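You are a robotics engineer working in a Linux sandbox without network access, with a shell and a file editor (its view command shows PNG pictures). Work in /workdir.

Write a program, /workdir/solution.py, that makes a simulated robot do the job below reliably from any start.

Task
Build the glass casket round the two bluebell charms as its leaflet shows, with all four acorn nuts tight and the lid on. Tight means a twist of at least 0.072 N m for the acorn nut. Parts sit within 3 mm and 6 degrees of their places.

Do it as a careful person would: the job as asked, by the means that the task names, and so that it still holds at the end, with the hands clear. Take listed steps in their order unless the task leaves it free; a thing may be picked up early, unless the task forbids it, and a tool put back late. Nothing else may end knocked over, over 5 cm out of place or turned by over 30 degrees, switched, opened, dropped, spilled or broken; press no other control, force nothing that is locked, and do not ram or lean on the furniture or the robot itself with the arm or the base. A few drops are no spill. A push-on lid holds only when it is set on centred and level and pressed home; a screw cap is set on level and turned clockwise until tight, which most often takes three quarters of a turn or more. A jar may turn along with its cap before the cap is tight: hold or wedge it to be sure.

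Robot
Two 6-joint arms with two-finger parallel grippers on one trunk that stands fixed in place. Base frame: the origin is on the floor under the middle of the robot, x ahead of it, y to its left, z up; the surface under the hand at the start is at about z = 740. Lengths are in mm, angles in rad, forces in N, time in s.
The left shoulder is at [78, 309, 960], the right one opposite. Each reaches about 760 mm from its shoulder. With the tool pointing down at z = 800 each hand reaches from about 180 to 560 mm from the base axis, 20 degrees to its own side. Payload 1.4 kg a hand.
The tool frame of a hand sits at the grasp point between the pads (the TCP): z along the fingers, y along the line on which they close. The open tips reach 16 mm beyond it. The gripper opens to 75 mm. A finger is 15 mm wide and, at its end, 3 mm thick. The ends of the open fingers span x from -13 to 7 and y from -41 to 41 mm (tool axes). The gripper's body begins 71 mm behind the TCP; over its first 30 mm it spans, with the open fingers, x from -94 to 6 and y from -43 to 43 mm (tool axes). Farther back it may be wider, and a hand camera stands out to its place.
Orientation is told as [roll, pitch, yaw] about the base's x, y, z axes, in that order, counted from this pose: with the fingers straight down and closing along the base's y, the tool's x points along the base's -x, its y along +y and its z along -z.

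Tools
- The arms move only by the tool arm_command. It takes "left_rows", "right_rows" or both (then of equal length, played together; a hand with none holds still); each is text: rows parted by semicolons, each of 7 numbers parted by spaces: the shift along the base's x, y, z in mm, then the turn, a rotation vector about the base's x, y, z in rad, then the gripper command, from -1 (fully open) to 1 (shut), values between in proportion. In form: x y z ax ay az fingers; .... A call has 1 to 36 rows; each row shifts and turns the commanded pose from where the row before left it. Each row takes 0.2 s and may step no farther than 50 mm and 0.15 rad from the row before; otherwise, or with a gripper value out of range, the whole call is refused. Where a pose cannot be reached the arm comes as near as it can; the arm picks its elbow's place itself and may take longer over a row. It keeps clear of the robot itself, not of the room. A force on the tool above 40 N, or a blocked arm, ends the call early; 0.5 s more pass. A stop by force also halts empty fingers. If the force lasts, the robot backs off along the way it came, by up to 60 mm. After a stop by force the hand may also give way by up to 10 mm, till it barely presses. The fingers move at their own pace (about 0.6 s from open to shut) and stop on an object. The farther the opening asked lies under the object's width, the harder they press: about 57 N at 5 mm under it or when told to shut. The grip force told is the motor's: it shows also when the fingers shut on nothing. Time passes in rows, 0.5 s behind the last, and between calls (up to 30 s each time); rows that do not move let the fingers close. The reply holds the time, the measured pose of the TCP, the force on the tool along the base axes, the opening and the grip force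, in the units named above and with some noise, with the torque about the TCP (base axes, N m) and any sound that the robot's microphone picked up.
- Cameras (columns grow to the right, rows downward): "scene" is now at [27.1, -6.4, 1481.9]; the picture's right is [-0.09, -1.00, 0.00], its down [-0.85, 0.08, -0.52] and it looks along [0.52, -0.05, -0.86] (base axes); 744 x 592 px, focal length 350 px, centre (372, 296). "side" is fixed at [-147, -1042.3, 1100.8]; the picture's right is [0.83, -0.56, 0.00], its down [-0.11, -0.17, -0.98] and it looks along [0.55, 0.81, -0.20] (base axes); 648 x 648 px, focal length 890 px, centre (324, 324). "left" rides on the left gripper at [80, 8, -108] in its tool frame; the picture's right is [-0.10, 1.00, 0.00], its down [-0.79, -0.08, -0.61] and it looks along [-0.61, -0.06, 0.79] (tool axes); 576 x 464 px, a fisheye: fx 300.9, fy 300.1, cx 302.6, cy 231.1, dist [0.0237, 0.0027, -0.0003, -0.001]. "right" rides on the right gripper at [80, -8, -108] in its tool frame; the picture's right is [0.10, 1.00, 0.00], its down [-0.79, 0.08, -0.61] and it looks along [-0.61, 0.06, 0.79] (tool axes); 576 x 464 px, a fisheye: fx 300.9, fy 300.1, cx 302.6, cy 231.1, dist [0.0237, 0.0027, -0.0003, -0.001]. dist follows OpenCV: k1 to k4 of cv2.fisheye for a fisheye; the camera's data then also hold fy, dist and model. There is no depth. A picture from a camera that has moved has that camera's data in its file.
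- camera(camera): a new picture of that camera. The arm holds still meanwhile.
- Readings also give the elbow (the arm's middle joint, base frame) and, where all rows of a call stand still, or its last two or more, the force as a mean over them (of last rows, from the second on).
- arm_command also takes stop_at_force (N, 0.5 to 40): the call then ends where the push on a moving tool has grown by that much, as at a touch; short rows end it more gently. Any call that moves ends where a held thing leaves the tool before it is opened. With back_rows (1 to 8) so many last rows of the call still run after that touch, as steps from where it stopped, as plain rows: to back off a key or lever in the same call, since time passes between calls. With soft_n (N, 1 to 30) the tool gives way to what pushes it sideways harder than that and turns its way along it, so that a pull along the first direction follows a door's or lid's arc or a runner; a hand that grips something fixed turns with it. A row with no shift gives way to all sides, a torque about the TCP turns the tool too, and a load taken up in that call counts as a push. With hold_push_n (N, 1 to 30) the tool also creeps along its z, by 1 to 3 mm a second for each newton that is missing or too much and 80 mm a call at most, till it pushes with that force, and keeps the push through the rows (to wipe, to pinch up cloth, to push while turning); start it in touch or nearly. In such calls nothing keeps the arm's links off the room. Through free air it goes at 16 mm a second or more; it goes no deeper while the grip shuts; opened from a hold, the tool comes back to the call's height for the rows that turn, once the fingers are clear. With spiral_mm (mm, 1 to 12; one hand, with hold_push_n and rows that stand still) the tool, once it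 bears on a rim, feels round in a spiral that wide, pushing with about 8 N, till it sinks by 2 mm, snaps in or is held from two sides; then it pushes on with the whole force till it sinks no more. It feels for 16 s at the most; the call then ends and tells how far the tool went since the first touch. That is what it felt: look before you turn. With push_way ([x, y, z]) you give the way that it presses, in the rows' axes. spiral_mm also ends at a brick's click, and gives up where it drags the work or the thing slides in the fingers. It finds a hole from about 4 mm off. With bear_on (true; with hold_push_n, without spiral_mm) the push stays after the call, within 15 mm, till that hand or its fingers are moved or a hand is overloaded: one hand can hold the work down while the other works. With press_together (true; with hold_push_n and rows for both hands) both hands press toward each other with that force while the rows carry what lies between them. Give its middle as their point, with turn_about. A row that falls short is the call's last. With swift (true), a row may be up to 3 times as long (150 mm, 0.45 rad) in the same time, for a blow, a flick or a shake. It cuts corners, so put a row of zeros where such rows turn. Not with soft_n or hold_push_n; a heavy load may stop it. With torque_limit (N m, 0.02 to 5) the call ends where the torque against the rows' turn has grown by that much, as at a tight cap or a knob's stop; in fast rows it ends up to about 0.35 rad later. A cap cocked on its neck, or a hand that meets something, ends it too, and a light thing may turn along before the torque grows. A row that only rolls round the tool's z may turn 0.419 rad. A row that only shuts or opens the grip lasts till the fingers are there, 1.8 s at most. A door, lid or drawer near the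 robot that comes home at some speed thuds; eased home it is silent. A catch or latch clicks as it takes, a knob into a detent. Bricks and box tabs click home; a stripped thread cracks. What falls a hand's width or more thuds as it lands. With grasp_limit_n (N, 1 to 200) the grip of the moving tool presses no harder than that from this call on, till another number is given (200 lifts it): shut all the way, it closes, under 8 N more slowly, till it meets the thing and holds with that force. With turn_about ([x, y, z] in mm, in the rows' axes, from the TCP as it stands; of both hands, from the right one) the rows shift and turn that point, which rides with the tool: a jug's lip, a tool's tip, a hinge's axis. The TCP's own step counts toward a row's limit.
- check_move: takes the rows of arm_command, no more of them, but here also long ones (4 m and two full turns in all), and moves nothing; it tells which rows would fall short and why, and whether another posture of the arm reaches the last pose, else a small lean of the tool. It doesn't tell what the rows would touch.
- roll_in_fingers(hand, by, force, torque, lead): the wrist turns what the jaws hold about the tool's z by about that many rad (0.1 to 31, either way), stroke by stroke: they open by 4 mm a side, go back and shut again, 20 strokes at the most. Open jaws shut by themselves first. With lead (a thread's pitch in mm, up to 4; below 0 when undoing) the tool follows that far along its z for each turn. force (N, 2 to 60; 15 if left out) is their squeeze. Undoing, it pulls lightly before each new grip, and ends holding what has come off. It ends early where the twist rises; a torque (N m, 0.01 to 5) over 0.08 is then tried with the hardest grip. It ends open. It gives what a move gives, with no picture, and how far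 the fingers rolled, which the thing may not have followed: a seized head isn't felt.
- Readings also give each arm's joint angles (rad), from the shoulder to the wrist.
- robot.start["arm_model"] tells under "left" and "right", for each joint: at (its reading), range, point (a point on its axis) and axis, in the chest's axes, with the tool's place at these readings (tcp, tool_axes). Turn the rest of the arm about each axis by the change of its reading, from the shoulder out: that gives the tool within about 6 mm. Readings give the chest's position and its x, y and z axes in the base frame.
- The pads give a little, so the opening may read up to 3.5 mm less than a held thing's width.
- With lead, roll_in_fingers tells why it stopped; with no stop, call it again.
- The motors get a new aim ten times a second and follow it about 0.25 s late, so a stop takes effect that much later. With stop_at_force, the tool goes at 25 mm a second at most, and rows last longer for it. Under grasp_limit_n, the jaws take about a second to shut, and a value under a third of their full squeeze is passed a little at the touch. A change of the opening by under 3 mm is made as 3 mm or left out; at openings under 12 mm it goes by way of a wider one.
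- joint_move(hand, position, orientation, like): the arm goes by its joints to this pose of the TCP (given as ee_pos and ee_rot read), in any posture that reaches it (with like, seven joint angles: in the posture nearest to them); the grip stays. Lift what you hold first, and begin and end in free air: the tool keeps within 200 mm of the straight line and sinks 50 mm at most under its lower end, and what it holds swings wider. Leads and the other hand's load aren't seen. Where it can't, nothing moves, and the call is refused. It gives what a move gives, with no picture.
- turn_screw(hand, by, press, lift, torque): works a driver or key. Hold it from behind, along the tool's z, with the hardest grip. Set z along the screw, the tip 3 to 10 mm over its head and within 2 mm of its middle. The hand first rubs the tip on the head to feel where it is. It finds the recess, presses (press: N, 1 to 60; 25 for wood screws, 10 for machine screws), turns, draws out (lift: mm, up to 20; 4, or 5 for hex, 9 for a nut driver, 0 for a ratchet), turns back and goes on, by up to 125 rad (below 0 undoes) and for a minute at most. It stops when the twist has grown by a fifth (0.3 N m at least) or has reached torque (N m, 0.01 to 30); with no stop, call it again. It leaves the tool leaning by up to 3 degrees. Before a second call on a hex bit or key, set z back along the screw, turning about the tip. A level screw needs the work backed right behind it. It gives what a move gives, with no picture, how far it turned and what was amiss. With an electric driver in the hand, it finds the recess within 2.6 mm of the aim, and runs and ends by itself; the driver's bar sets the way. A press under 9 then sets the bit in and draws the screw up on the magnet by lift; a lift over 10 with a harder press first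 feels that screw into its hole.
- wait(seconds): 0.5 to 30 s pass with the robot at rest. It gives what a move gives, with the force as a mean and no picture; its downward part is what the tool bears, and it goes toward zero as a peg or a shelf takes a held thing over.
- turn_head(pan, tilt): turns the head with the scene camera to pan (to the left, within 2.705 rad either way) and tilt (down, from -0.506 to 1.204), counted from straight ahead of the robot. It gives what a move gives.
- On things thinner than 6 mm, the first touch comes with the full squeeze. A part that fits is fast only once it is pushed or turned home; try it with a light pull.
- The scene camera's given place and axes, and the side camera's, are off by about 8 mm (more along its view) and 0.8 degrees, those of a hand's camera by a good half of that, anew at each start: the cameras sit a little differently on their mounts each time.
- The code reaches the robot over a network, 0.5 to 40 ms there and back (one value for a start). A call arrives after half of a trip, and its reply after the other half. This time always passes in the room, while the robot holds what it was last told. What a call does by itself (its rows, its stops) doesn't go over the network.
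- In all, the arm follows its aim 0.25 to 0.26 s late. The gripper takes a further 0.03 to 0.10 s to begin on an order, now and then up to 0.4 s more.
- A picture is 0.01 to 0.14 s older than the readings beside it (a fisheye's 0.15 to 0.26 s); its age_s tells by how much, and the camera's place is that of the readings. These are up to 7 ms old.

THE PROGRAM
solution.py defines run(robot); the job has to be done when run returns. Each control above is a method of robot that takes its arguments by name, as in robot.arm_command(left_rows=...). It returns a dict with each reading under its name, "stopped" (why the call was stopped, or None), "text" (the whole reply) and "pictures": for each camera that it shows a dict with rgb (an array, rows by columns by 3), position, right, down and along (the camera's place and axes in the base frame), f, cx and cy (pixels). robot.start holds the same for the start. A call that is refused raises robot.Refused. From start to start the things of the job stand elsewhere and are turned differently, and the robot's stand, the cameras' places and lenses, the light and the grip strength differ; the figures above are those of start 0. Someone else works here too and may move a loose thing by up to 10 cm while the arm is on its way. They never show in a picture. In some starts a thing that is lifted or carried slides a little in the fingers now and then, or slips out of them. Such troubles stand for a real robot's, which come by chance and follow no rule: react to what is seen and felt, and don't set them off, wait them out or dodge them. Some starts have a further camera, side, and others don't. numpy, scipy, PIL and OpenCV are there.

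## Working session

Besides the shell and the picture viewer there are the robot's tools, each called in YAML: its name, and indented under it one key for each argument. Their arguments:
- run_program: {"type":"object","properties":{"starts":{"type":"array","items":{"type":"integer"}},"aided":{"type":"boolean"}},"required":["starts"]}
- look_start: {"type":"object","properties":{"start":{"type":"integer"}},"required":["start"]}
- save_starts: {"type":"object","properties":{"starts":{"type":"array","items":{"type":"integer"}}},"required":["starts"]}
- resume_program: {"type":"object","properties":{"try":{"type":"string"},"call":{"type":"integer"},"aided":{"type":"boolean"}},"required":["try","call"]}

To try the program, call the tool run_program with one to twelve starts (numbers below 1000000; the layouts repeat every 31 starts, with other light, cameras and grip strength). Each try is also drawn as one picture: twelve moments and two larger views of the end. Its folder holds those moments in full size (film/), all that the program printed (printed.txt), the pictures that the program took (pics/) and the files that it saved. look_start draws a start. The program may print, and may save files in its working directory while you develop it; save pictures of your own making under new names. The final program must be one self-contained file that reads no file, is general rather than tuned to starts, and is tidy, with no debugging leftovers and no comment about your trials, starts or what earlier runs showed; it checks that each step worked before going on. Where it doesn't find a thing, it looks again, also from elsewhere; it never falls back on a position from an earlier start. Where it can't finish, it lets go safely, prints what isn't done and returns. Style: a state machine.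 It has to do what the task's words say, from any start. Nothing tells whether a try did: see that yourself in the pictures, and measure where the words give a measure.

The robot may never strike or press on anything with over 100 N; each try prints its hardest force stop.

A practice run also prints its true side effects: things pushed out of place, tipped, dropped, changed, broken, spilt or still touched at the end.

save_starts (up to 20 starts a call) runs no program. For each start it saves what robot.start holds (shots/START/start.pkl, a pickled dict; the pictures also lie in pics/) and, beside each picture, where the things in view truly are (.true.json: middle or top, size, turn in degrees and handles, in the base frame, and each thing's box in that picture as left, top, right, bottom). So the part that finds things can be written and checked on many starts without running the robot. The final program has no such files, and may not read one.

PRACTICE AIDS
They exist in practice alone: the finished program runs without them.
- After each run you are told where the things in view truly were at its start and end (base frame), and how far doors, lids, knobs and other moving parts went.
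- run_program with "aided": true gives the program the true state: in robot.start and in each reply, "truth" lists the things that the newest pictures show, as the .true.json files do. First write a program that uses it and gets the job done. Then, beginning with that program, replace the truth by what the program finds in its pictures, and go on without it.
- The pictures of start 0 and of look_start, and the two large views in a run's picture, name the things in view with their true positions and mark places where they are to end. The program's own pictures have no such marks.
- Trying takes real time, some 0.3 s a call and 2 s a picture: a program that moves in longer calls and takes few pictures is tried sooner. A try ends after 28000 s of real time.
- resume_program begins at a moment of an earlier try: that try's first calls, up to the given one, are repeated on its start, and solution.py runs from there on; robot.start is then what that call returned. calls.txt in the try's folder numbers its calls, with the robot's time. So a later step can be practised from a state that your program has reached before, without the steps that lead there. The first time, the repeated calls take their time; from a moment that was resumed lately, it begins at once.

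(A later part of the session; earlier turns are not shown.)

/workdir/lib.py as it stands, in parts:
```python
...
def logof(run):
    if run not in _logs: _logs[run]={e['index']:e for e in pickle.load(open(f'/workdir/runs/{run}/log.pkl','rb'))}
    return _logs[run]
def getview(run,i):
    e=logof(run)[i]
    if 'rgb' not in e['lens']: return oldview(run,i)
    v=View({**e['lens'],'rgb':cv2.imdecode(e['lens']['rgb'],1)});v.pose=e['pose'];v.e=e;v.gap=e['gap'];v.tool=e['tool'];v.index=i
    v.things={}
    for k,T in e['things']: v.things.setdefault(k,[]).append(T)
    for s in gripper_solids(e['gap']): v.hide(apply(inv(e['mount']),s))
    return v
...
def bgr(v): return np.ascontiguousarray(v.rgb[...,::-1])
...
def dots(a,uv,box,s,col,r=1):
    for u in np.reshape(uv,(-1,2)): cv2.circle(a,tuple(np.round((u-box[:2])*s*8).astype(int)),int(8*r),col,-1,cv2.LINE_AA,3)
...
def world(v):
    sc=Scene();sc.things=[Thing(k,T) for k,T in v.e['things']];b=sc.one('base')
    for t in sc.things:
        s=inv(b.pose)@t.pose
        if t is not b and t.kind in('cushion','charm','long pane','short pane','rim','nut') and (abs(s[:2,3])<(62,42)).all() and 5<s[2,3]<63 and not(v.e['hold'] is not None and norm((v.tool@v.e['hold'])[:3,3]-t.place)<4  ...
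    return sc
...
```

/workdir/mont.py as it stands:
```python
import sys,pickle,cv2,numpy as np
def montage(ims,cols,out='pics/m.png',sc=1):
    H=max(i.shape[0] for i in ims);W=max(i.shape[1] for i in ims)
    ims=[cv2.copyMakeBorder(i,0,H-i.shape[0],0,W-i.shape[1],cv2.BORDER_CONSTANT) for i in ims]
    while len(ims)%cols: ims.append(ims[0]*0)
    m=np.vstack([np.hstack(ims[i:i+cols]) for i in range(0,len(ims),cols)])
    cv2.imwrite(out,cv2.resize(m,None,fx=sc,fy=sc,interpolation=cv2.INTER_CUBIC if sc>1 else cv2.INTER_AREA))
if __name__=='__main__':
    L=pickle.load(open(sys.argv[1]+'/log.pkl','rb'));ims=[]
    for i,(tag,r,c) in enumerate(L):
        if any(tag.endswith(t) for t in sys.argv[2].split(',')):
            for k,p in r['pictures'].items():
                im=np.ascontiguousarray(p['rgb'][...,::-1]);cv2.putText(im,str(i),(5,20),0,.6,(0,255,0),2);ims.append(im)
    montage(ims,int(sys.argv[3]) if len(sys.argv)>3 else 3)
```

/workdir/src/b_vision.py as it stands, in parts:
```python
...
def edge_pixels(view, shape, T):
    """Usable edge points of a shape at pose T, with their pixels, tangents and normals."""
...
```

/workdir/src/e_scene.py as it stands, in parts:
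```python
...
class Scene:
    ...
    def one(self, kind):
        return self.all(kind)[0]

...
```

```bash
cd /workdir; export OMP_NUM_THREADS=1; awk -F'[][]' '$2>=480' runs/036_start66/detail.txt | cut -c1-150 | grep -v "CHECK\|review\|sight.*True\|miss" | head -70; grep "take\|site" runs/036_start66/detail.txt | cut -c1-150 | head -14
```

```text
[485]    entry -1.21 (0.45 -0.48 -1.21 | 0.03 -0.22 0.05)
[491]    end 1.3 (-0.01 -0.25 1.30 | 0.25 0.19 -0.05)
[497]    inspect long pane 0.42 133 (0.95 0.68 0.58 | 0.07 0.43 -0.04)
[497] STATE fit_panes 903 765.1
[497] STATE return_rack 903 765.1
[497] STATE gather_nuts 903 765.1
[497] take rim right tilt 55 cost 38.67 (626.9 -130.8 757.0 yaw 86.8 slant 0.0) -> (738.7 -182.7 750.5 yaw 2.9 slant 9.0)
[510]    hold rim 0.49 111 (-3.21 0.94 5.31 | -0.70 0.28 0.05) 0.67 (-3.08 -0.24 -2.79 | -0.59 3.06 -0.95)
[512]    rake over (-0.81 -0.76 13.93 | -0.17 -0.05 -0.06) 43.76
[519]    rake down (-1.68 -0.29 -2.55 | 0.07 -0.38 0.02)
[530]    rake end (0.04 -0.37 -0.79 | -0.03 0.05 0.11)
[538]    hold rim 0.75 88 (2.86 0.28 -4.24 | 0.62 0.09 0.30) 0.75 (0.56 -1.25 0.02 | -0.02 0.01 -0.17)
[547]    down (0.54 0.25 -0.03 | 0.09 -0.66 0.10)
[551]    study r nut 1.06 (710.5 -175.7 746.4 yaw 89.5 slant 90.0) [ 711. -171.]
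[554]    study r nut 1.02 (707.5 -175.3 746.4 yaw 90.3 slant 90.0) [ 711. -169.]
[554] STATE gather_nuts 1041 865.3
[554] take nut right tilt 45 cost 29.25 (707.5 -175.3 746.4 yaw 90.3 slant 90.0) -> (384.5 149.9 746.5 yaw 60.0 slant 90.0)
[556]    confirm nut 0.65 [ 0.29 -1.14 -0.91]
[556]    refit nut 1.02 (-1.70 -1.73 -0.00 | 0.00 0.00 -4.63)
[563]    touch -2.37 (1.34 0.59 -2.37 | -0.07 0.15 0.13)
[570]    down (1.24 -0.22 2.50 | 0.16 -0.40 -0.24)
[576]    study l nut 1.04 (388.2 151.7 746.4 yaw 38.3 slant 90.0) [390. 154.]
[578]    study l nut 1.16 (389.7 151.3 746.4 yaw 43.6 slant 90.0) [394. 156.]
[578] STATE gather_nuts 1090 918.8
[578] STATE fit_rim 1090 918.8
[578] take rim right tilt 40 cost 10.01 (629.2 -128.4 755.0 yaw 88.3 slant 0.0) -> (398.8 19.0 798.5 yaw 91.6 slant 0.0)
[591]    hold rim 0.55 157 (-0.14 -0.20 -0.52 | 0.22 -0.14 -0.07) 0.61 (-5.48 -0.42 -9.93 | -0.45 19.10 -0.04)
[602]    hold rim 0.67 109 (0.98 0.01 -2.82 | 0.00 -0.17 -0.36) 0.67 (8.19 0.62 -3.51 | -0.05 0.11 -0.29)
[612]    hold rim 0.68 109 (0.23 0.02 -0.93 | -0.10 -0.05 -0.32) 0.68 (4.76 0.08 -4.36 | 0.18 1.44 -0.21)
[620]    hold rim 0.68 109 (0.42 -0.01 -0.61 | -0.13 -0.02 -0.07) 0.7 (4.14 0.59 -4.30 | 0.22 1.44 0.28)
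[630]    hold rim 0.66 109 (0.64 0.00 -0.87 | -0.44 -0.00 -0.13) 0.69 (6.17 0.51 -4.33 | 0.15 1.47 0.15)
[635]    hold rim 0.66 109 (-0.04 0.02 0.13 | -0.28 -0.01 -0.16) 0.66 (0.04 0.49 0.00 | 0.01 -0.01 0.25)
[639]    entry -1.6 (0.54 1.08 -1.60 | 0.08 -0.26 0.04)
[643]    end 2.28 (2.75 1.15 2.28 | -0.03 -1.41 -0.25)
[646]    hold rim 0.67 109 (-0.56 0.01 -0.21 | 0.33 -0.09 -0.36) 0.67 (0.25 -0.48 0.01 | -0.01 -0.01 -0.18)
[657]    hold rim 0.66 109 (-0.59 -0.03 1.11 | -0.29 -0.03 -0.04) 0.66 (-0.35 0.50 0.01 | 0.01 -0.01 0.21)
[667]    hold rim 0.67 109 (-0.67 0.02 1.25 | -0.02 0.03 0.03) 0.67 (-0.00 0.00 0.00 | 0.00 0.00 0.00)
[674]    entry -1.27 (2.27 1.04 -1.27 | 0.66 -0.91 0.33)
[677]    end 1.73 (4.16 0.39 1.73 | 0.31 -1.64 0.10)
[681] sight right base False (0.00 0.00 0.00 | 0.00 0.00 0.00) None None
[681] fit_rim: the base is not where it was
[681] STATE recover 1287 1036.4
[686] sight left base False (0.00 0.00 0.00 | 0.00 0.00 0.00) None None
[686]    rough base 0.87 (-2.00 3.50 0.00 | 0.00 0.00 1.10)
[686] STATE fit_rim 1299 1051.8
[686] take rim left tilt 0 cost 0.0 (397.2 19.7 799.5 yaw 89.6 slant 0.0) -> (397.2 19.7 799.5 yaw 89.6 slant 0.0)
[688] sight left base False (0.00 0.00 0.00 | 0.00 0.00 0.00) 19 19
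[688]    rough base 0.77 (-1.00 1.50 0.00 | 0.00 0.00 -1.43)
[688] sight left base False (0.00 0.00 0.00 | 0.00 0.00 0.00) 19 19
[688] fit_rim: the base is not where it was
[688] STATE recover 1304 1056.4
[693] sight left base False (0.00 0.00 0.00 | 0.00 0.00 0.00) 19 19
[693]    rough base 0.86 (-1.50 2.00 0.00 | 0.00 0.00 1.82)
[693] STATE fit_rim 1317 1071.4
[693] take rim left tilt 0 cost 0.0 (397.0 19.6 800.4 yaw 89.5 slant 0.0) -> (397.0 19.6 800.4 yaw 89.5 slant 0.0)
[695] sight left base False (0.00 0.00 0.00 | 0.00 0.00 0.00) 19 19
[695]    rough base 0.73 (6.50 -2.00 0.00 | 0.00 0.00 -0.36)
[695]    confirm rim 0.34 (0.04 0.35 0.05 | 0.32 -0.63 0.31)
[705] STATE recover 1336 1089.2
[710] sight left rim False (0.00 0.00 0.00 | 0.00 0.00 0.00) None None
[710]    rough rim 0.54 (28.50 -10.00 0.00 | 0.00 0.00 -2.84)
[710] STATE fit_rim 1347 1103.3
[710] take rim left tilt 0 cost 2.14 (442.2 20.0 741.0 yaw 89.1 slant 0.0) -> (399.5 18.2 798.8 yaw 87.9 slant 0.0)
[712] sight left rim False (0.00 0.00 0.00 | 0.00 0.00 0.00) 21 21
[712] fit_rim: the rim is not where it was
[712] STATE recover 1351 1106.5
[717] sight left rim False (0.00 0.00 0.00 | 0.00 0.00 0.00) 21 21
[717]    rough rim 0.52 (-21.00 -51.00 0.00 | 0.00 0.00 -89.28)
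[717] sight left rim False (0.00 0.00 0.00 | 0.00 0.00 0.00) 21 21
[717]    fallen rim 0.43 (394.7 24.6 782.4 yaw 89.6 slant 8.2)
[72] site (400.0 20.0 740.0 yaw 90.0 slant 0.0) 33.25
[72] take cushion right tilt 10 cost 6.88 (390.6 68.6 740.4 yaw 175.7 slant 0.0) -> (412.0 -396.0 740.0 yaw 60.0 slant 0.0)
[92] take nut right tilt 10 cost 2.49 (464.9 -42.1 746.4 yaw 85.3 slant 90.0) -> (393.0 -276.0 746.5 yaw 0.0 slant 90.0)
[107] take base left tilt 20 cost 3.66 (588.1 70.8 739.9 yaw 76.2 slant 0.0) -> (400.0 20.0 740.0 yaw 90.0 slant 0.0)
[134] take cushion right tilt 5 cost 4.56 (412.5 -396.4 740.0 yaw 59.9 slant 0.0) -> (402.3 17.7 753.9 yaw 89.8 slant 0.0)
[157] take charm right tilt 0 cost 4.62 (529.1 -165.6 739.9 yaw -79.5 slant 0.0) -> (400.5 -7.0 762.3 yaw 179.9 slant 0.0)
[232] take charm right tilt 15 cost 7.01 (564.1 -276.4 747.9 yaw -91.6 slant 0.0) -> (402.1 46.3 762.7 yaw 179.9 slant 0.0)
[263] take long pane left tilt 0 cost 0.0 (473.7 250.7 747.4 yaw -95.1 slant 0.0) -> (363.0 21.1 751.9 yaw -90.1 slant 0.0)
[337] take short pane left tilt 0 cost 0.03 (425.3 256.3 747.0 yaw -94.9 slant 0.0) -> (399.7 75.2 752.6 yaw -0.1 slant 0.0)
[411] take short pane left tilt 5 cost 1.7 (520.5 248.5 746.5 yaw -94.9 slant 0.0) -> (399.6 -36.4 752.0 yaw 1.7 slant 0.0)
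[467] take long pane left tilt 5 cost 5.63 (568.8 244.3 746.2 yaw -94.8 slant 0.0) -> (434.3 18.7 753.0 yaw 92.4 slant 0.0)
[497] take rim right tilt 55 cost 38.67 (626.9 -130.8 757.0 yaw 86.8 slant 0.0) -> (738.7 -182.7 750.5 yaw 2.9 slant 9.0)
[554] take nut right tilt 45 cost 29.25 (707.5 -175.3 746.4 yaw 90.3 slant 90.0) -> (384.5 149.9 746.5 yaw 60.0 slant 90.0)
[578] take rim right tilt 40 cost 10.01 (629.2 -128.4 755.0 yaw 88.3 slant 0.0) -> (398.8 19.0 798.5 yaw 91.6 slant 0.0)
```

View /workdir/runs/036_start66/film.png

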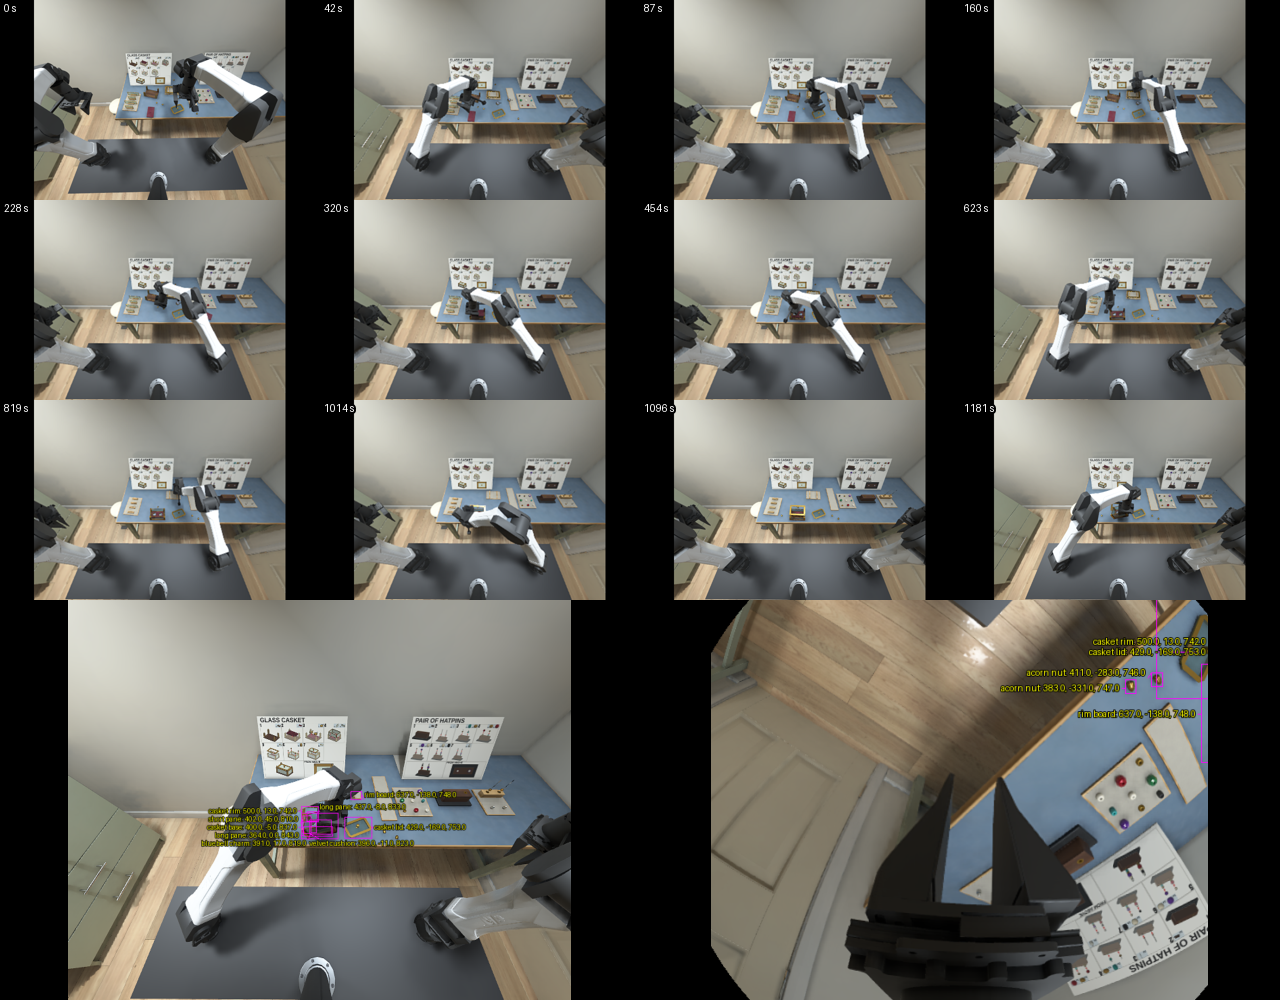

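```bash
cd /workdir; export OMP_NUM_THREADS=1; cat > t7.py <<'E'
from lib import *
ims=[]
run='036_start66';L=list(logof(run))
for i in (510,591,602,667,681,686):
    v=getview(run,i);sc=world(v);b=sc.one('base')
    a=bgr(v);r=sc.one('rim');uv=edge_pixels(v,r.shape,r.pose)[1];dots(a,uv,np.array([0,0,576,464]),1,(0,0,255));cv2.putText(a,f'{i}',(5,22),0,.7,(0,0,255),2);ims.append(a)
montage(ims,3)
E
python3 t7.py
```

```text
(no output)
```

View /workdir/pics/m.png

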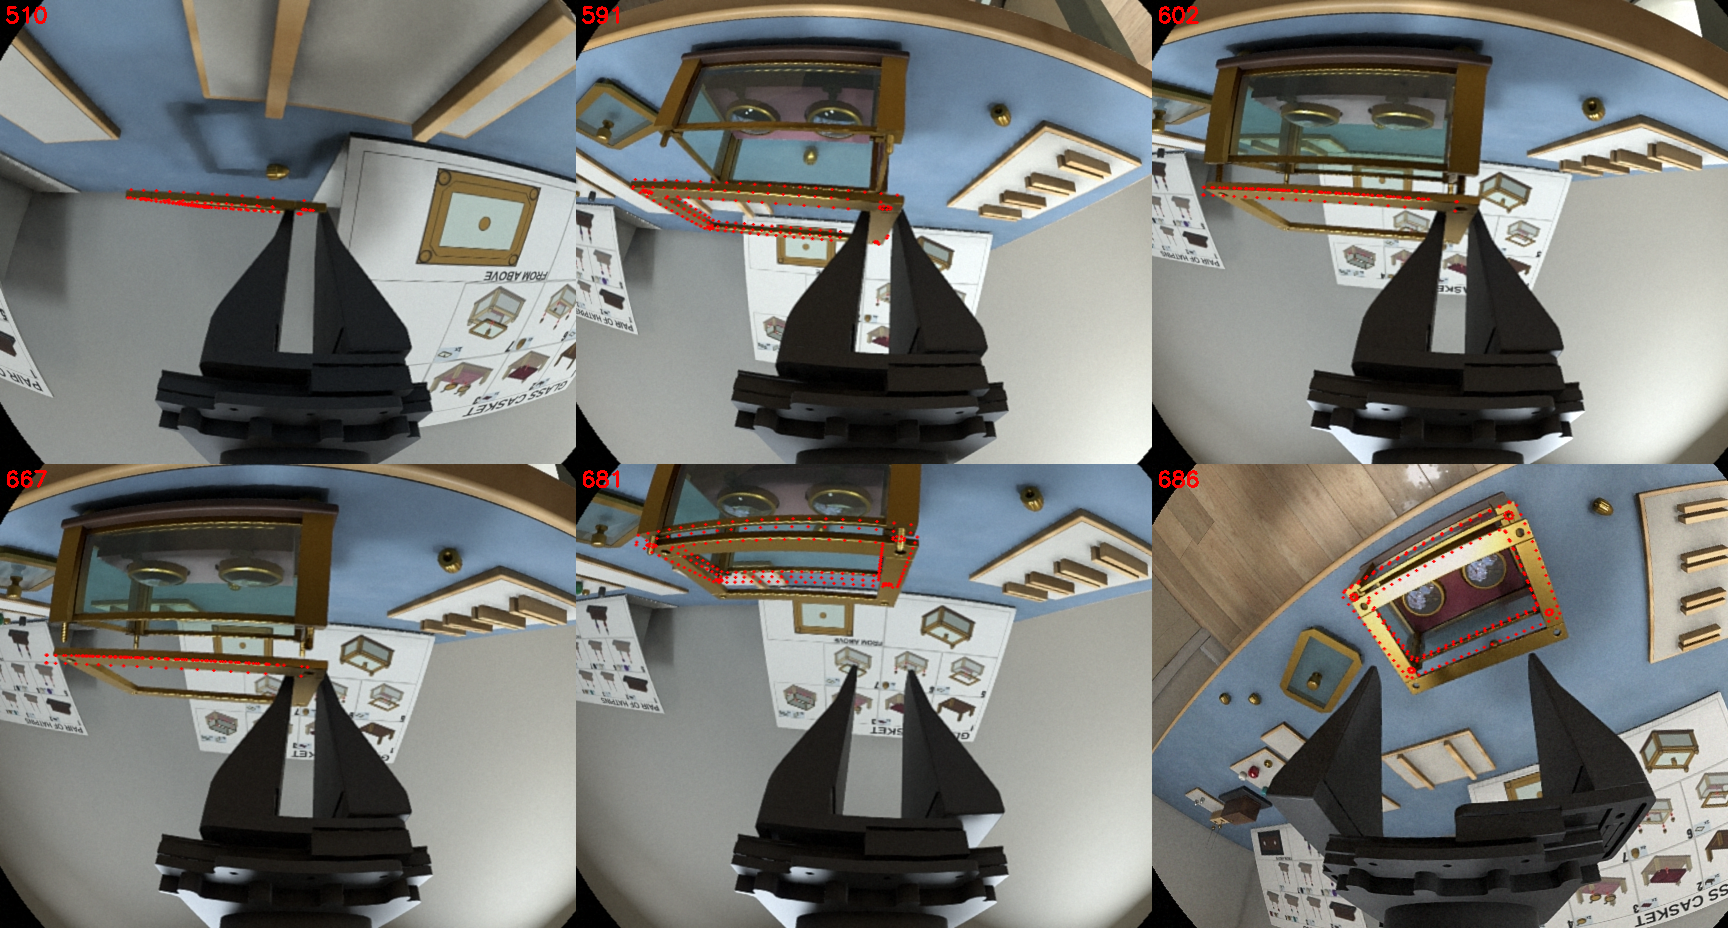

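```bash
cd /workdir; export OMP_NUM_THREADS=1; for s in 62 65 66 67 68 69 70 71 73 75 76; do echo == $s; awk '/STATE fit_charms/{p=1} /STATE fit_panes/{p=0} p' runs/036_start$s/detail.txt | grep "take\|touch\|gripped\|inspect\|place\|miss\|hold" | awk '/miss/{m=$0;next} /hold/{h=$0;next} /inspect/{print h; print m} {print}' | sed 's/(.*yaw.*->.*//; s/  */ /g' | cut -c1-105; done | head -150
```

```text
== 62
[154] take charm right tilt 0 cost 4.72 
[163] gripped charm 0.31 69 (0.06 -0.00 0.02 | -0.07 0.36 -0.62)
[180] hold charm 0.39 72 (0.03 -0.02 -0.17 | 0.02 -0.69 0.06) 0.41 (0.18 -0.14 -0.11 | -1.19 -2.14 0.26)
[180] miss [-0.08 -0.36 0.3 ] [0.3 0.5 0.19]
[186] inspect charm 0.53 184 (0.14 -0.80 -0.71 | 0.12 0.47 -0.40)
[186] take charm right tilt 10 cost 8.6 
[198] touch -2.32 (0.68 -0.16 -2.32 | -0.16 -0.25 -0.16)
[201] gripped charm 0.47 64 (-0.76 -0.08 0.13 | 0.08 -0.17 0.37)
[216] hold charm 0.34 63 (0.04 0.07 -0.28 | 0.01 -0.47 -0.22) 0.38 (-0.01 0.18 -0.48 | 1.67 3.11 0.42)
[216] miss [-0.21 -0.21 0.18] [-0.25 -0.35 -0.2 ]
[222] inspect charm 0.56 184 (0.36 -0.41 -0.30 | -0.24 -0.85 -1.00)
== 65
[182] take charm right tilt 40 cost 12.02 
[193] touch -1.57 (0.70 -0.89 -1.57 | -0.05 -0.12 -0.45)
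[196] gripped charm 0.3 73 (-2.39 -0.06 2.00 | 0.03 -0.21 0.01)
[214] take charm right tilt 0 cost 3.41 
[226] touch -1.02 (2.21 0.05 -1.02 | -0.01 -0.63 -0.30)
[229] gripped charm 0.48 69 (0.61 0.05 0.02 | 0.01 0.12 0.19)
[251] hold charm 0.33 72 (-0.00 -0.02 -0.06 | 0.04 0.06 0.01) 0.33 (-0.00 0.00 -0.00 | 0.00 0.00 0.00)
[251] miss [ 0.55 -0.16 -0.99] [ 0.17 -0.08 0.04]
[258] inspect charm 0.56 184 (-0.09 -0.05 -0.92 | 0.51 -0.64 0.79)
[258] take charm right tilt 45 cost 26.25 
[267] touch -1.23 (0.74 -0.03 -1.23 | 0.08 -0.19 -0.39)
[270] gripped charm 0.27 74 (-1.44 -0.04 1.48 | 0.27 0.02 0.33)
[287] take charm right tilt 0 cost 3.63 
[298] touch -1.88 (-0.22 0.09 -1.88 | -0.05 0.24 -0.20)
[301] gripped charm 0.44 70 (-0.45 -0.04 0.02 | 0.03 0.14 1.19)
[308] hold charm 0.33 71 (0.08 0.01 -0.05 | -0.03 0.08 0.02) 0.33 (-0.00 0.00 -0.00 | 0.00 0.00 0.00)
[308] miss [ 0.18 0.15 -1.24] [ 0.21 -0.05 0.18]
[315] inspect charm 0.59 184 (-0.16 -0.38 -0.88 | 0.49 0.40 0.33)
== 66
[157] take charm right tilt 0 cost 4.62 
[163] touch -0.81 (-1.38 -0.28 -0.81 | -0.07 0.21 -0.06)
[166] gripped charm 0.47 70 (-0.89 -0.04 0.01 | -0.03 0.11 -0.23)
[217] hold charm 0.41 70 (0.04 0.05 -0.19 | 0.07 -0.40 -0.09) 0.41 (0.00 0.00 -0.00 | 0.00 0.00 0.00)
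[217] miss [1.04 1.16 1.24] [-0.1 0.27 -0.05]
[232] inspect charm 0.6 184 (-0.55 0.77 -0.27 | -0.30 0.62 0.25)
[232] take charm right tilt 15 cost 7.01 
[239] touch -1.79 (-0.12 0.27 -1.79 | -0.04 0.03 -0.11)
[242] gripped charm 0.5 73 (-1.45 -0.05 0.42 | 0.29 0.07 0.86)
[257] hold charm 0.37 73 (-0.12 -0.04 -0.19 | 0.13 -0.72 -0.08) 0.37 (0.00 -0.00 -0.00 | 0.00 0.00 0.00)
[257] miss [-0.53 -0.27 0.43] [ 0.36 0.62 -0.05]
[263] inspect charm 0.5 184 (0.40 0.01 -0.31 | 0.11 -0.85 -0.43)
== 67
[194] take charm right tilt 0 cost 5.3 
[203] touch -1.16 (-0.20 0.48 -1.16 | 0.31 0.17 0.16)
[206] gripped charm 0.51 64 (-0.47 -0.19 -0.03 | 0.02 -0.15 0.57)
[238] hold charm 0.41 62 (0.11 0.05 -0.05 | 0.01 -0.11 -0.05) 0.39 (0.62 -1.55 -1.42 | -20.40 -5.37 -0.09
[238] miss [ 0.19 -0.27 0.29] [-0.02 0.16 -0.13]
[244] inspect charm 0.59 184 (0.27 0.27 -0.82 | -0.14 0.23 -1.70)
[244] take charm right tilt -30 cost 16.67 
[251] touch 1.51 (-1.44 -0.29 1.51 | -0.27 0.67 0.22)
[254] gripped charm 0.35 61 (0.26 0.21 0.19 | -0.00 0.04 0.07)
[269] take charm right tilt 0 cost 6.51 
[279] touch -1.48 (1.74 -0.29 -1.48 | -0.08 -0.10 -0.21)
[282] gripped charm 0.56 64 (-0.41 0.03 -0.02 | -0.05 -0.10 -0.91)
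[288] hold charm 0.38 63 (0.02 -0.06 -0.23 | 0.03 -0.47 0.01) 0.43 (-0.12 -0.11 -0.26 | -8.16 -2.04 0.28)
[288] miss [-0.21 0.25 -0.91] [ 0.58 -0.28 -0.01]
[294] inspect charm 0.5 184 (0.68 -0.14 -1.08 | -0.37 -0.20 -0.56)
== 68
[140] take charm right tilt 0 cost 4.33 
[149] touch -2.15 (0.77 -0.01 -2.15 | 0.14 -0.29 0.46)
[152] gripped charm 0.47 62 (-1.00 -0.11 -0.01 | -0.03 -0.06 -0.71)
[175] hold charm 0.47 63 (0.09 -0.10 -0.13 | -0.00 -0.52 -0.09) 0.47 (0.00 0.00 -0.00 | 0.00 0.00 0.00)
[175] miss [0.64 0. 1.12] [-0.23 0.14 -0.1 ]
[181] inspect charm 0.6 182 (0.33 -1.49 1.16 | -4.98 -0.21 0.80)
[181] fit_charms: the charm is not in its place
[181] take charm left tilt 10 cost 7.5 
[190] gripped charm 0.41 72 (0.56 0.06 -0.05 | 0.11 -0.03 0.36)
[204] hold charm 0.34 73 (0.19 -0.04 -0.21 | 0.08 -0.18 0.05) 0.34 (0.13 -0.06 -0.10 | -0.46 -2.09 0.29)
[204] miss [ 0.26 -0.11 1.55] [0.05 0.16 0.03]
[210] inspect charm 0.55 184 (-0.66 0.18 -0.21 | -0.27 0.94 0.38)
[210] take charm right tilt 0 cost 5.32 
[219] touch -2.05 (0.75 1.22 -2.05 | 0.00 0.09 0.70)
[222] gripped charm 0.48 63 (-1.59 -0.16 -0.00 | 0.07 0.04 0.64)
[237] hold charm 0.36 63 (0.01 -0.01 -0.19 | 0.05 -0.05 0.34) 0.4 (0.07 -0.50 -0.28 | -4.59 -7.87 0.44)
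[237] miss [ 0.1 -0.2 -0.06] [-0.03 0.14 0.32]
[243] inspect charm 0.51 184 (-0.63 -0.53 -0.64 | -0.26 -0.02 -1.24)
== 69
[176] take charm right tilt 0 cost 4.84 
[189] gripped charm 0.39 72 (-0.52 -0.31 -0.06 | -0.08 0.37 -1.31)
[212] hold charm 0.33 71 (-0.05 0.04 -0.17 | -0.03 -0.63 0.06) 0.34 (0.76 0.54 -1.05 | 0.94 -1.75 -0.28)
[212] miss [ 0.06 -0.21 -1.26] [-0.35 0.66 0.24]
[218] inspect charm 0.56 184 (-0.48 1.31 1.31 | 3.89 0.85 -1.07)
[218] fit_charms: the charm is not in its place
[218] take charm left tilt 0 cost 7.89 
[231] gripped charm 0.33 67 (0.66 0.08 -0.02 | 0.07 0.14 0.45)
[258] hold charm 0.34 66 (0.05 0.11 -0.00 | 0.06 -0.51 -0.11) 0.36 (-0.87 0.21 -0.17 | -3.16 5.42 -0.24)
[258] miss [-0.52 0.39 -0.24] [ 0.18 -0.4 -0.16]
[264] inspect charm 0.57 184 (-0.21 0.33 -0.12 | -0.25 -0.76 1.30)
== 70
[143] take charm right tilt 0 cost 3.73 
[151] touch -2.46 (-1.18 0.80 -2.46 | 0.33 0.44 -0.06)
[154] gripped charm 0.55 65 (-0.50 0.01 0.00 | -0.02 0.10 -0.10)
[166] hold charm 0.37 66 (0.03 -0.14 -0.03 | 0.00 0.26 0.16) 0.37 (-0.34 0.47 -0.88 | 0.48 0.42 0.10)
[166] miss [-0.06 0.12 0.01] [ 0.3 0.13 -0.06]
[172] inspect charm 0.55 184 (0.41 0.61 0.71 | 4.85 0.05 -0.34)
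[172] fit_charms: the charm is not in its place
[172] take charm right tilt 5 cost 7.37 
[184] gripped charm 0.34 66 (0.66 -0.10 -0.00 | -0.07 -0.03 2.08)
[198] hold charm 0.4 66 (0.02 0.13 -0.09 | -0.09 -0.55 0.10) 0.4 (-0.29 -0.22 -0.14 | 0.01 0.36 0.49)
[198] miss [-0.18 -0.23 1.33] [-0.25 -0.53 0.01]
[204] inspect charm 0.52 184 (-0.40 -0.82 -1.07 | -0.62 0.03 1.84)
[204] take charm right tilt 30 cost 12.35 
[211] touch -2.21 (0.40 -0.43 -2.21 | -0.09 -0.13 -0.26)
[214] gripped charm 0.44 62 (-2.57 -0.08 1.48 | 0.41 -0.13 0.55)
[230] take charm right tilt 0 cost 4.2 
[239] touch -2.84 (-1.45 -1.19 -2.84 | -0.16 0.48 -0.34)
[242] gripped charm 0.44 70 (-0.03 -0.17 0.04 | 0.02 0.20 -0.83)
[257] hold charm 0.4 70 (-0.02 -0.06 -0.45 | 0.03 -1.62 -0.11) 0.4 (0.00 0.00 -0.00 | 0.00 0.00 0.00)
[257] miss [ 0.49 -0.17 -0.16] [-0.84 1.49 -0.32]
[263] inspect charm 0.54 184 (0.56 -0.93 -0.53 | 0.15 -0.87 -0.07)
== 71
[146] take charm right tilt 0 cost 4.19 
[154] touch -1.08 (1.24 -0.12 -1.08 | 0.10 -0.22 0.04)
[157] gripped charm 0.51 64 (-0.10 -0.27 -0.00 | 0.01 -0.04 0.09)
[181] hold charm 0.41 64 (0.10 -0.04 -0.06 | -0.08 -0.46 0.05) 0.41 (0.00 0.00 0.00 | 0.00 0.00 0.00)
[181] miss [0.18 0.32 1.33] [-0.12 -0.41 -0.02]
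[187] inspect charm 0.61 184 (-0.68 -0.73 0.73 | -4.71 -0.16 -0.37)
[187] fit_charms: the charm is not in its place
[187] take charm left tilt 5 cost 7.65 
[200] gripped charm 0.35 67 (-1.07 -0.18 0.01 | 0.01 0.03 -0.94)
[209] hold charm 0.34 68 (0.07 -0.05 -0.00 | 0.08 -1.29 0.15) 0.35 (0.07 0.12 -0.22 | 0.45 -0.73 -0.10)
[209] miss [-0.26 -0.15 1.41] [-0.64 1.1 -0.12]
[215] inspect charm 0.51 184 (-0.05 -0.40 -0.43 | 0.13 -0.25 0.16)
[215] take charm right tilt 0 cost 4.58 
[224] touch -1.34 (-0.99 -0.17 -1.34 | -0.11 0.45 0.05)
[227] gripped charm 0.43 69 (-1.04 0.10 -0.00 | 0.02 0.07 0.59)
[242] hold charm 0.35 70 (0.09 -0.08 0.04 | 0.01 0.36 0.11) 0.4 (-0.17 0.58 -1.11 | 0.79 1.13 -0.21)
[242] miss [-0.44 -0.46 1.14] [-0.48 -0.87 0.34]
[248] inspect charm 0.6 184 (-0.30 -0.43 1.00 | 0.43 4.41 1.23)
[248] fit_charms: the charm is not in its place
[248] take charm left tilt 5 cost 8.64 
[261] gripped charm 0.36 54 (0.21 -0.11 -0.02 | -0.03 -0.12 0.18)
[280] hold charm 0.39 58 (0.07 0.12 0.37 | 0.00 0.23 0.14) 0.39 (0.12 0.07 -0.56 | -1.21 1.22 -0.02)
[280] miss [-0.1 -0.01 1.27] [-0.06 -0.23 -0.08]
[286] inspect charm 0.58 184 (0.09 1.25 -0.58 | 0.18 0.11 0.42)
== 73
[164] take charm right tilt 0 cost 4.02 
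[173] touch -0.39 (-0.56 0.54 -0.39 | -0.34 0.46 0.43)
[176] gripped charm 0.47 63 (-0.96 -0.13 -0.00 | 0.01 -0.07 -1.52)
[185] hold charm 0.31 66 (0.13 0.04 -0.06 | 0.02 -0.05 0.13) 0.32 (1.14 -0.69 -1.21 | -5.01 -8.58 0.02)
[185] miss [-0.3 0.34 0.54] [ 0.08 -0.04 0.31]
[191] inspect charm 0.59 184 (-0.13 -0.05 -0.28 | 0.37 0.62 -3.56)
[191] take charm right tilt 20 cost 7.89 
[201] touch -1.84 (0.49 -0.34 -1.84 | -0.11 -0.24 -0.20)
[204] gripped charm 0.36 71 (-0.60 0.02 0.21 | 0.19 -0.19 0.37)
[218] hold charm 0.31 68 (0.01 -0.02 -0.21 | 0.13 0.14 0.26) 0.36 (0.30 -0.15 -0.35 | 0.12 -3.34 -0.14)
[218] miss [-0.5 0.19 1.33] [-0.09 3.27 0.43]
```

```bash
cd /workdir; export OMP_NUM_THREADS=1; grep -h "take nut\|touch" runs/036_start*/detail.txt | awk '/take/{t=$0;next} {split(t,a," "); if (a[6]>25||a[6]<-20|| $3>0.5) print a[1],a[4],a[6],a[9],a[10],a[11],a[13],a[15], "|", $3,$4,$5}' | head -50; grep -n "came down" runs/036_start71/detail.txt | head -3; awk -F'[][]' '$2>=587' runs/036_start71/detail.txt | cut -c1-150 | grep -v "CHECK\|review\|sight.*True\|miss\|stroke" | head -40
```

```text
[455] right 40 (633.2 -272.7 740.0 -0.0 0.0) | -4.05 (-0.14 0.30
[534] right -35 (335.1 -227.9 746.4 -1.9 90.0) | -0.05 (0.29 0.27
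[707] right 45 (618.4 -321.9 754.4 177.0 90.0) | -2.9 (5.26 -0.55
[869] right 35 (641.1 -254.5 746.4 23.3 90.0) | -2.96 (-0.76 0.11
[892] left -35 (351.8 141.2 746.4 12.6 90.0) | 1.47 (1.36 0.15
[1029] right 45 (687.4 -253.0 746.4 -157.7 90.0) | -3.27 (1.02 0.42
[96] left 0 (369.5 41.8 746.4 176.5 90.0) | 1.08 (0.35 -1.28
[606] right 45 (367.9 -332.4 746.5 148.2 90.0) | -0.95 (-1.90 -1.62
[774] right -25 (419.4 -233.7 754.4 -28.7 90.0) | -0.09 (0.04 0.48
[1117] left -25 (351.4 137.7 746.4 85.0 90.0) | 0.52 (-1.34 -0.12
[554] right 45 (707.5 -175.3 746.4 90.3 90.0) | -2.37 (1.34 0.59
[99] right 0 (311.3 -57.8 746.4 99.3 90.0) | 0.83 (0.40 0.40
[118] right 0 (322.1 -70.2 746.4 58.0 90.0) | 1.51 (-1.44 -0.29
[950] right 45 (508.9 -484.3 746.4 43.6 90.0) | -1.71 (-0.38 -0.14
[1003] left 40 (255.5 -184.5 746.4 76.2 90.0) | 1.47 (-0.28 0.30
[1178] right -30 (298.1 -204.7 746.4 -2.4 90.0) | 2.4 (-0.70 -0.01
[1373] right -30 (295.7 -203.2 746.4 -2.3 90.0) | 1.03 (0.37 0.02
[1588] right -25 (296.7 -199.5 746.4 -40.4 90.0) | -0.29 (-0.27 -0.15
[1588] right -25 (296.7 -199.5 746.4 -40.4 90.0) | -2.15 (0.77 -0.01
[1588] right -25 (296.7 -199.5 746.4 -40.4 90.0) | -2.05 (0.75 1.22
[1588] right -25 (296.7 -199.5 746.4 -40.4 90.0) | -2.46 (-1.18 0.80
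[1588] right -25 (296.7 -199.5 746.4 -40.4 90.0) | -2.21 (0.40 -0.43
[1588] right -25 (296.7 -199.5 746.4 -40.4 90.0) | -2.84 (-1.45 -1.19
[1588] right -25 (296.7 -199.5 746.4 -40.4 90.0) | -1.08 (1.24 -0.12
[1588] right -25 (296.7 -199.5 746.4 -40.4 90.0) | -1.34 (-0.99 -0.17
[587] right -25 (324.4 -24.5 746.4 3.7 90.0) | 1.6 (0.68 0.56
[736] left 45 (383.6 -162.9 746.4 163.2 90.0) | 4.52 (0.81 0.32
[747] left 45 (385.1 -164.3 746.4 163.2 90.0) | 4.53 (1.28 -2.23
[758] left 45 (386.3 -165.5 746.4 163.2 90.0) | 4.82 (0.64 1.12
[768] left 45 (387.5 -166.2 746.4 163.2 90.0) | 4.71 (0.06 -0.24
[778] left 45 (388.9 -165.9 746.4 163.2 90.0) | 4.74 (0.55 0.43
[778] left 45 (388.9 -165.9 746.4 163.2 90.0) | -0.39 (-0.56 0.54
[778] left 45 (388.9 -165.9 746.4 163.2 90.0) | -1.84 (0.49 -0.34
[473] right 45 (705.0 -212.8 746.4 22.4 90.0) | -4.66 (0.64 -0.17
[550] right 45 (359.0 -246.1 746.4 162.0 90.0) | -2.24 (1.09 0.09
[806] right 45 (383.1 -165.7 746.4 -119.7 90.0) | -4.12 (0.96 -0.03
[979] right -25 (354.6 -116.0 746.4 4.4 90.0) | -0.84 (0.24 -0.30
[1132] right 45 (709.2 -247.3 746.4 -132.4 90.0) | -2.57 (0.99 -0.22
[1160] left 45 (366.5 158.5 746.4 -171.9 90.0) | 1.63 (-0.01 0.70
[509] left 45 (401.4 -247.3 746.4 117.4 90.0) | 3.43 (0.52 -1.18
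334:[745] fit_nuts: the fingers came down on the nut
343:[756] fit_nuts: the fingers came down on the nut
352:[766] fit_nuts: the fingers came down on the nut
[587]    inspect rim 0.64 390 (0.29 -0.22 -0.54 | -0.50 -0.15 -0.04)
[587] STATE fit_nuts 1080 888.2
[587] take nut right tilt -25 cost 17.04 (324.4 -24.5 746.4 yaw 3.7 slant 90.0) -> (484.0 168.0 741.6 yaw 80.0 slant 15.0)
[589]    confirm nut 0.67 [-4.34  4.8   0.06]
[589]    refit nut 1.03 (-4.63 4.69 -0.00 | 0.00 -0.00 3.03)
[593]    touch 1.6 (0.68 0.56 1.60 | 0.08 -0.28 -0.14)
[601]    down (1.59 1.01 1.07 | 0.22 -0.29 0.15)
[607]    study l nut 0.76 (485.2 166.4 740.0 yaw -0.0 slant 0.0) [484. 166.]
[609]    study l nut 0.82 (486.3 166.2 740.0 yaw 0.0 slant 0.0) [485. 166.]
[609] take nut left tilt 0 cost 0.36 (486.3 166.2 740.0 yaw 0.0 slant 0.0) -> (336.7 153.0 802.3 yaw 77.0 slant 0.0)
[611]    confirm nut 0.58 [ 0. -0.  0.]
[611]    refit nut 0.82 (-0.22 0.51 -0.00 | 0.01 -0.00 -0.00)
[618]    touch -1.09 (0.04 0.27 -1.09 | -0.05 0.04 -0.24)
[621]    gripped nut 0.48 19 (0.79 0.04 0.00 | 0.01 -0.01 0.02)
[650]    on stud 3.01 (0.05 0.40 3.01 | 0.02 0.32 -0.17)
[656]    started [-1.28 -0.72  2.46] pulled [ 0.03 -0.18  0.13] (-2.42 0.28 3.60 | 0.01 0.71 -0.29) -5.53
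[665] STATE fit_nuts 1240 1011.6
[736] take nut left tilt 45 cost 10.89 (383.6 -162.9 746.4 yaw 163.2 slant 90.0) -> (352.0 360.0 741.1 yaw 180.0 slant 10.0)
[738]    confirm nut 0.62 [ 1.52 -1.43  4.49]
[738]    refit nut 0.84 (12.62 -5.56 0.00 | -0.00 0.00 -0.12)
[745]    touch 4.52 (0.81 0.32 4.52 | 0.06 -0.47 0.11)
[745] fit_nuts: the fingers came down on the nut
[745] STATE recover 1458 1202.5
[747] STATE fit_nuts 1461 1206.1
[747] take nut left tilt 45 cost 10.89 (385.1 -164.3 746.4 yaw 163.2 slant 90.0) -> (352.0 360.0 741.1 yaw 180.0 slant 10.0)
[749]    confirm nut 0.67 [ 1.18 -1.25  3.64]
[749]    refit nut 0.81 (10.47 -4.44 0.00 | -0.00 -0.00 -1.31)
[756]    touch 4.53 (1.28 -2.23 4.53 | -0.59 -0.47 0.14)
[756] fit_nuts: the fingers came down on the nut
[756] STATE recover 1469 1215.2
[758] STATE fit_nuts 1472 1218.9
[758] take nut left tilt 45 cost 10.89 (386.3 -165.5 746.4 yaw 163.2 slant 90.0) -> (352.0 360.0 741.1 yaw 180.0 slant 10.0)
[760]    confirm nut 0.7 [ 1.22 -0.7   3.18]
[760]    refit nut 0.82 (8.44 -3.06 0.00 | -0.00 -0.00 0.73)
[766]    touch 4.82 (0.64 1.12 4.82 | 0.47 -0.44 0.14)
[766] fit_nuts: the fingers came down on the nut
[766] STATE recover 1479 1227.2
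[768] STATE fit_nuts 1482 1230.8
[768] take nut left tilt 45 cost 10.89 (387.5 -166.2 746.4 yaw 163.2 slant 90.0) -> (352.0 360.0 741.1 yaw 180.0 slant 10.0)
[770]    confirm nut 0.71 [1.39 0.32 2.81]
```

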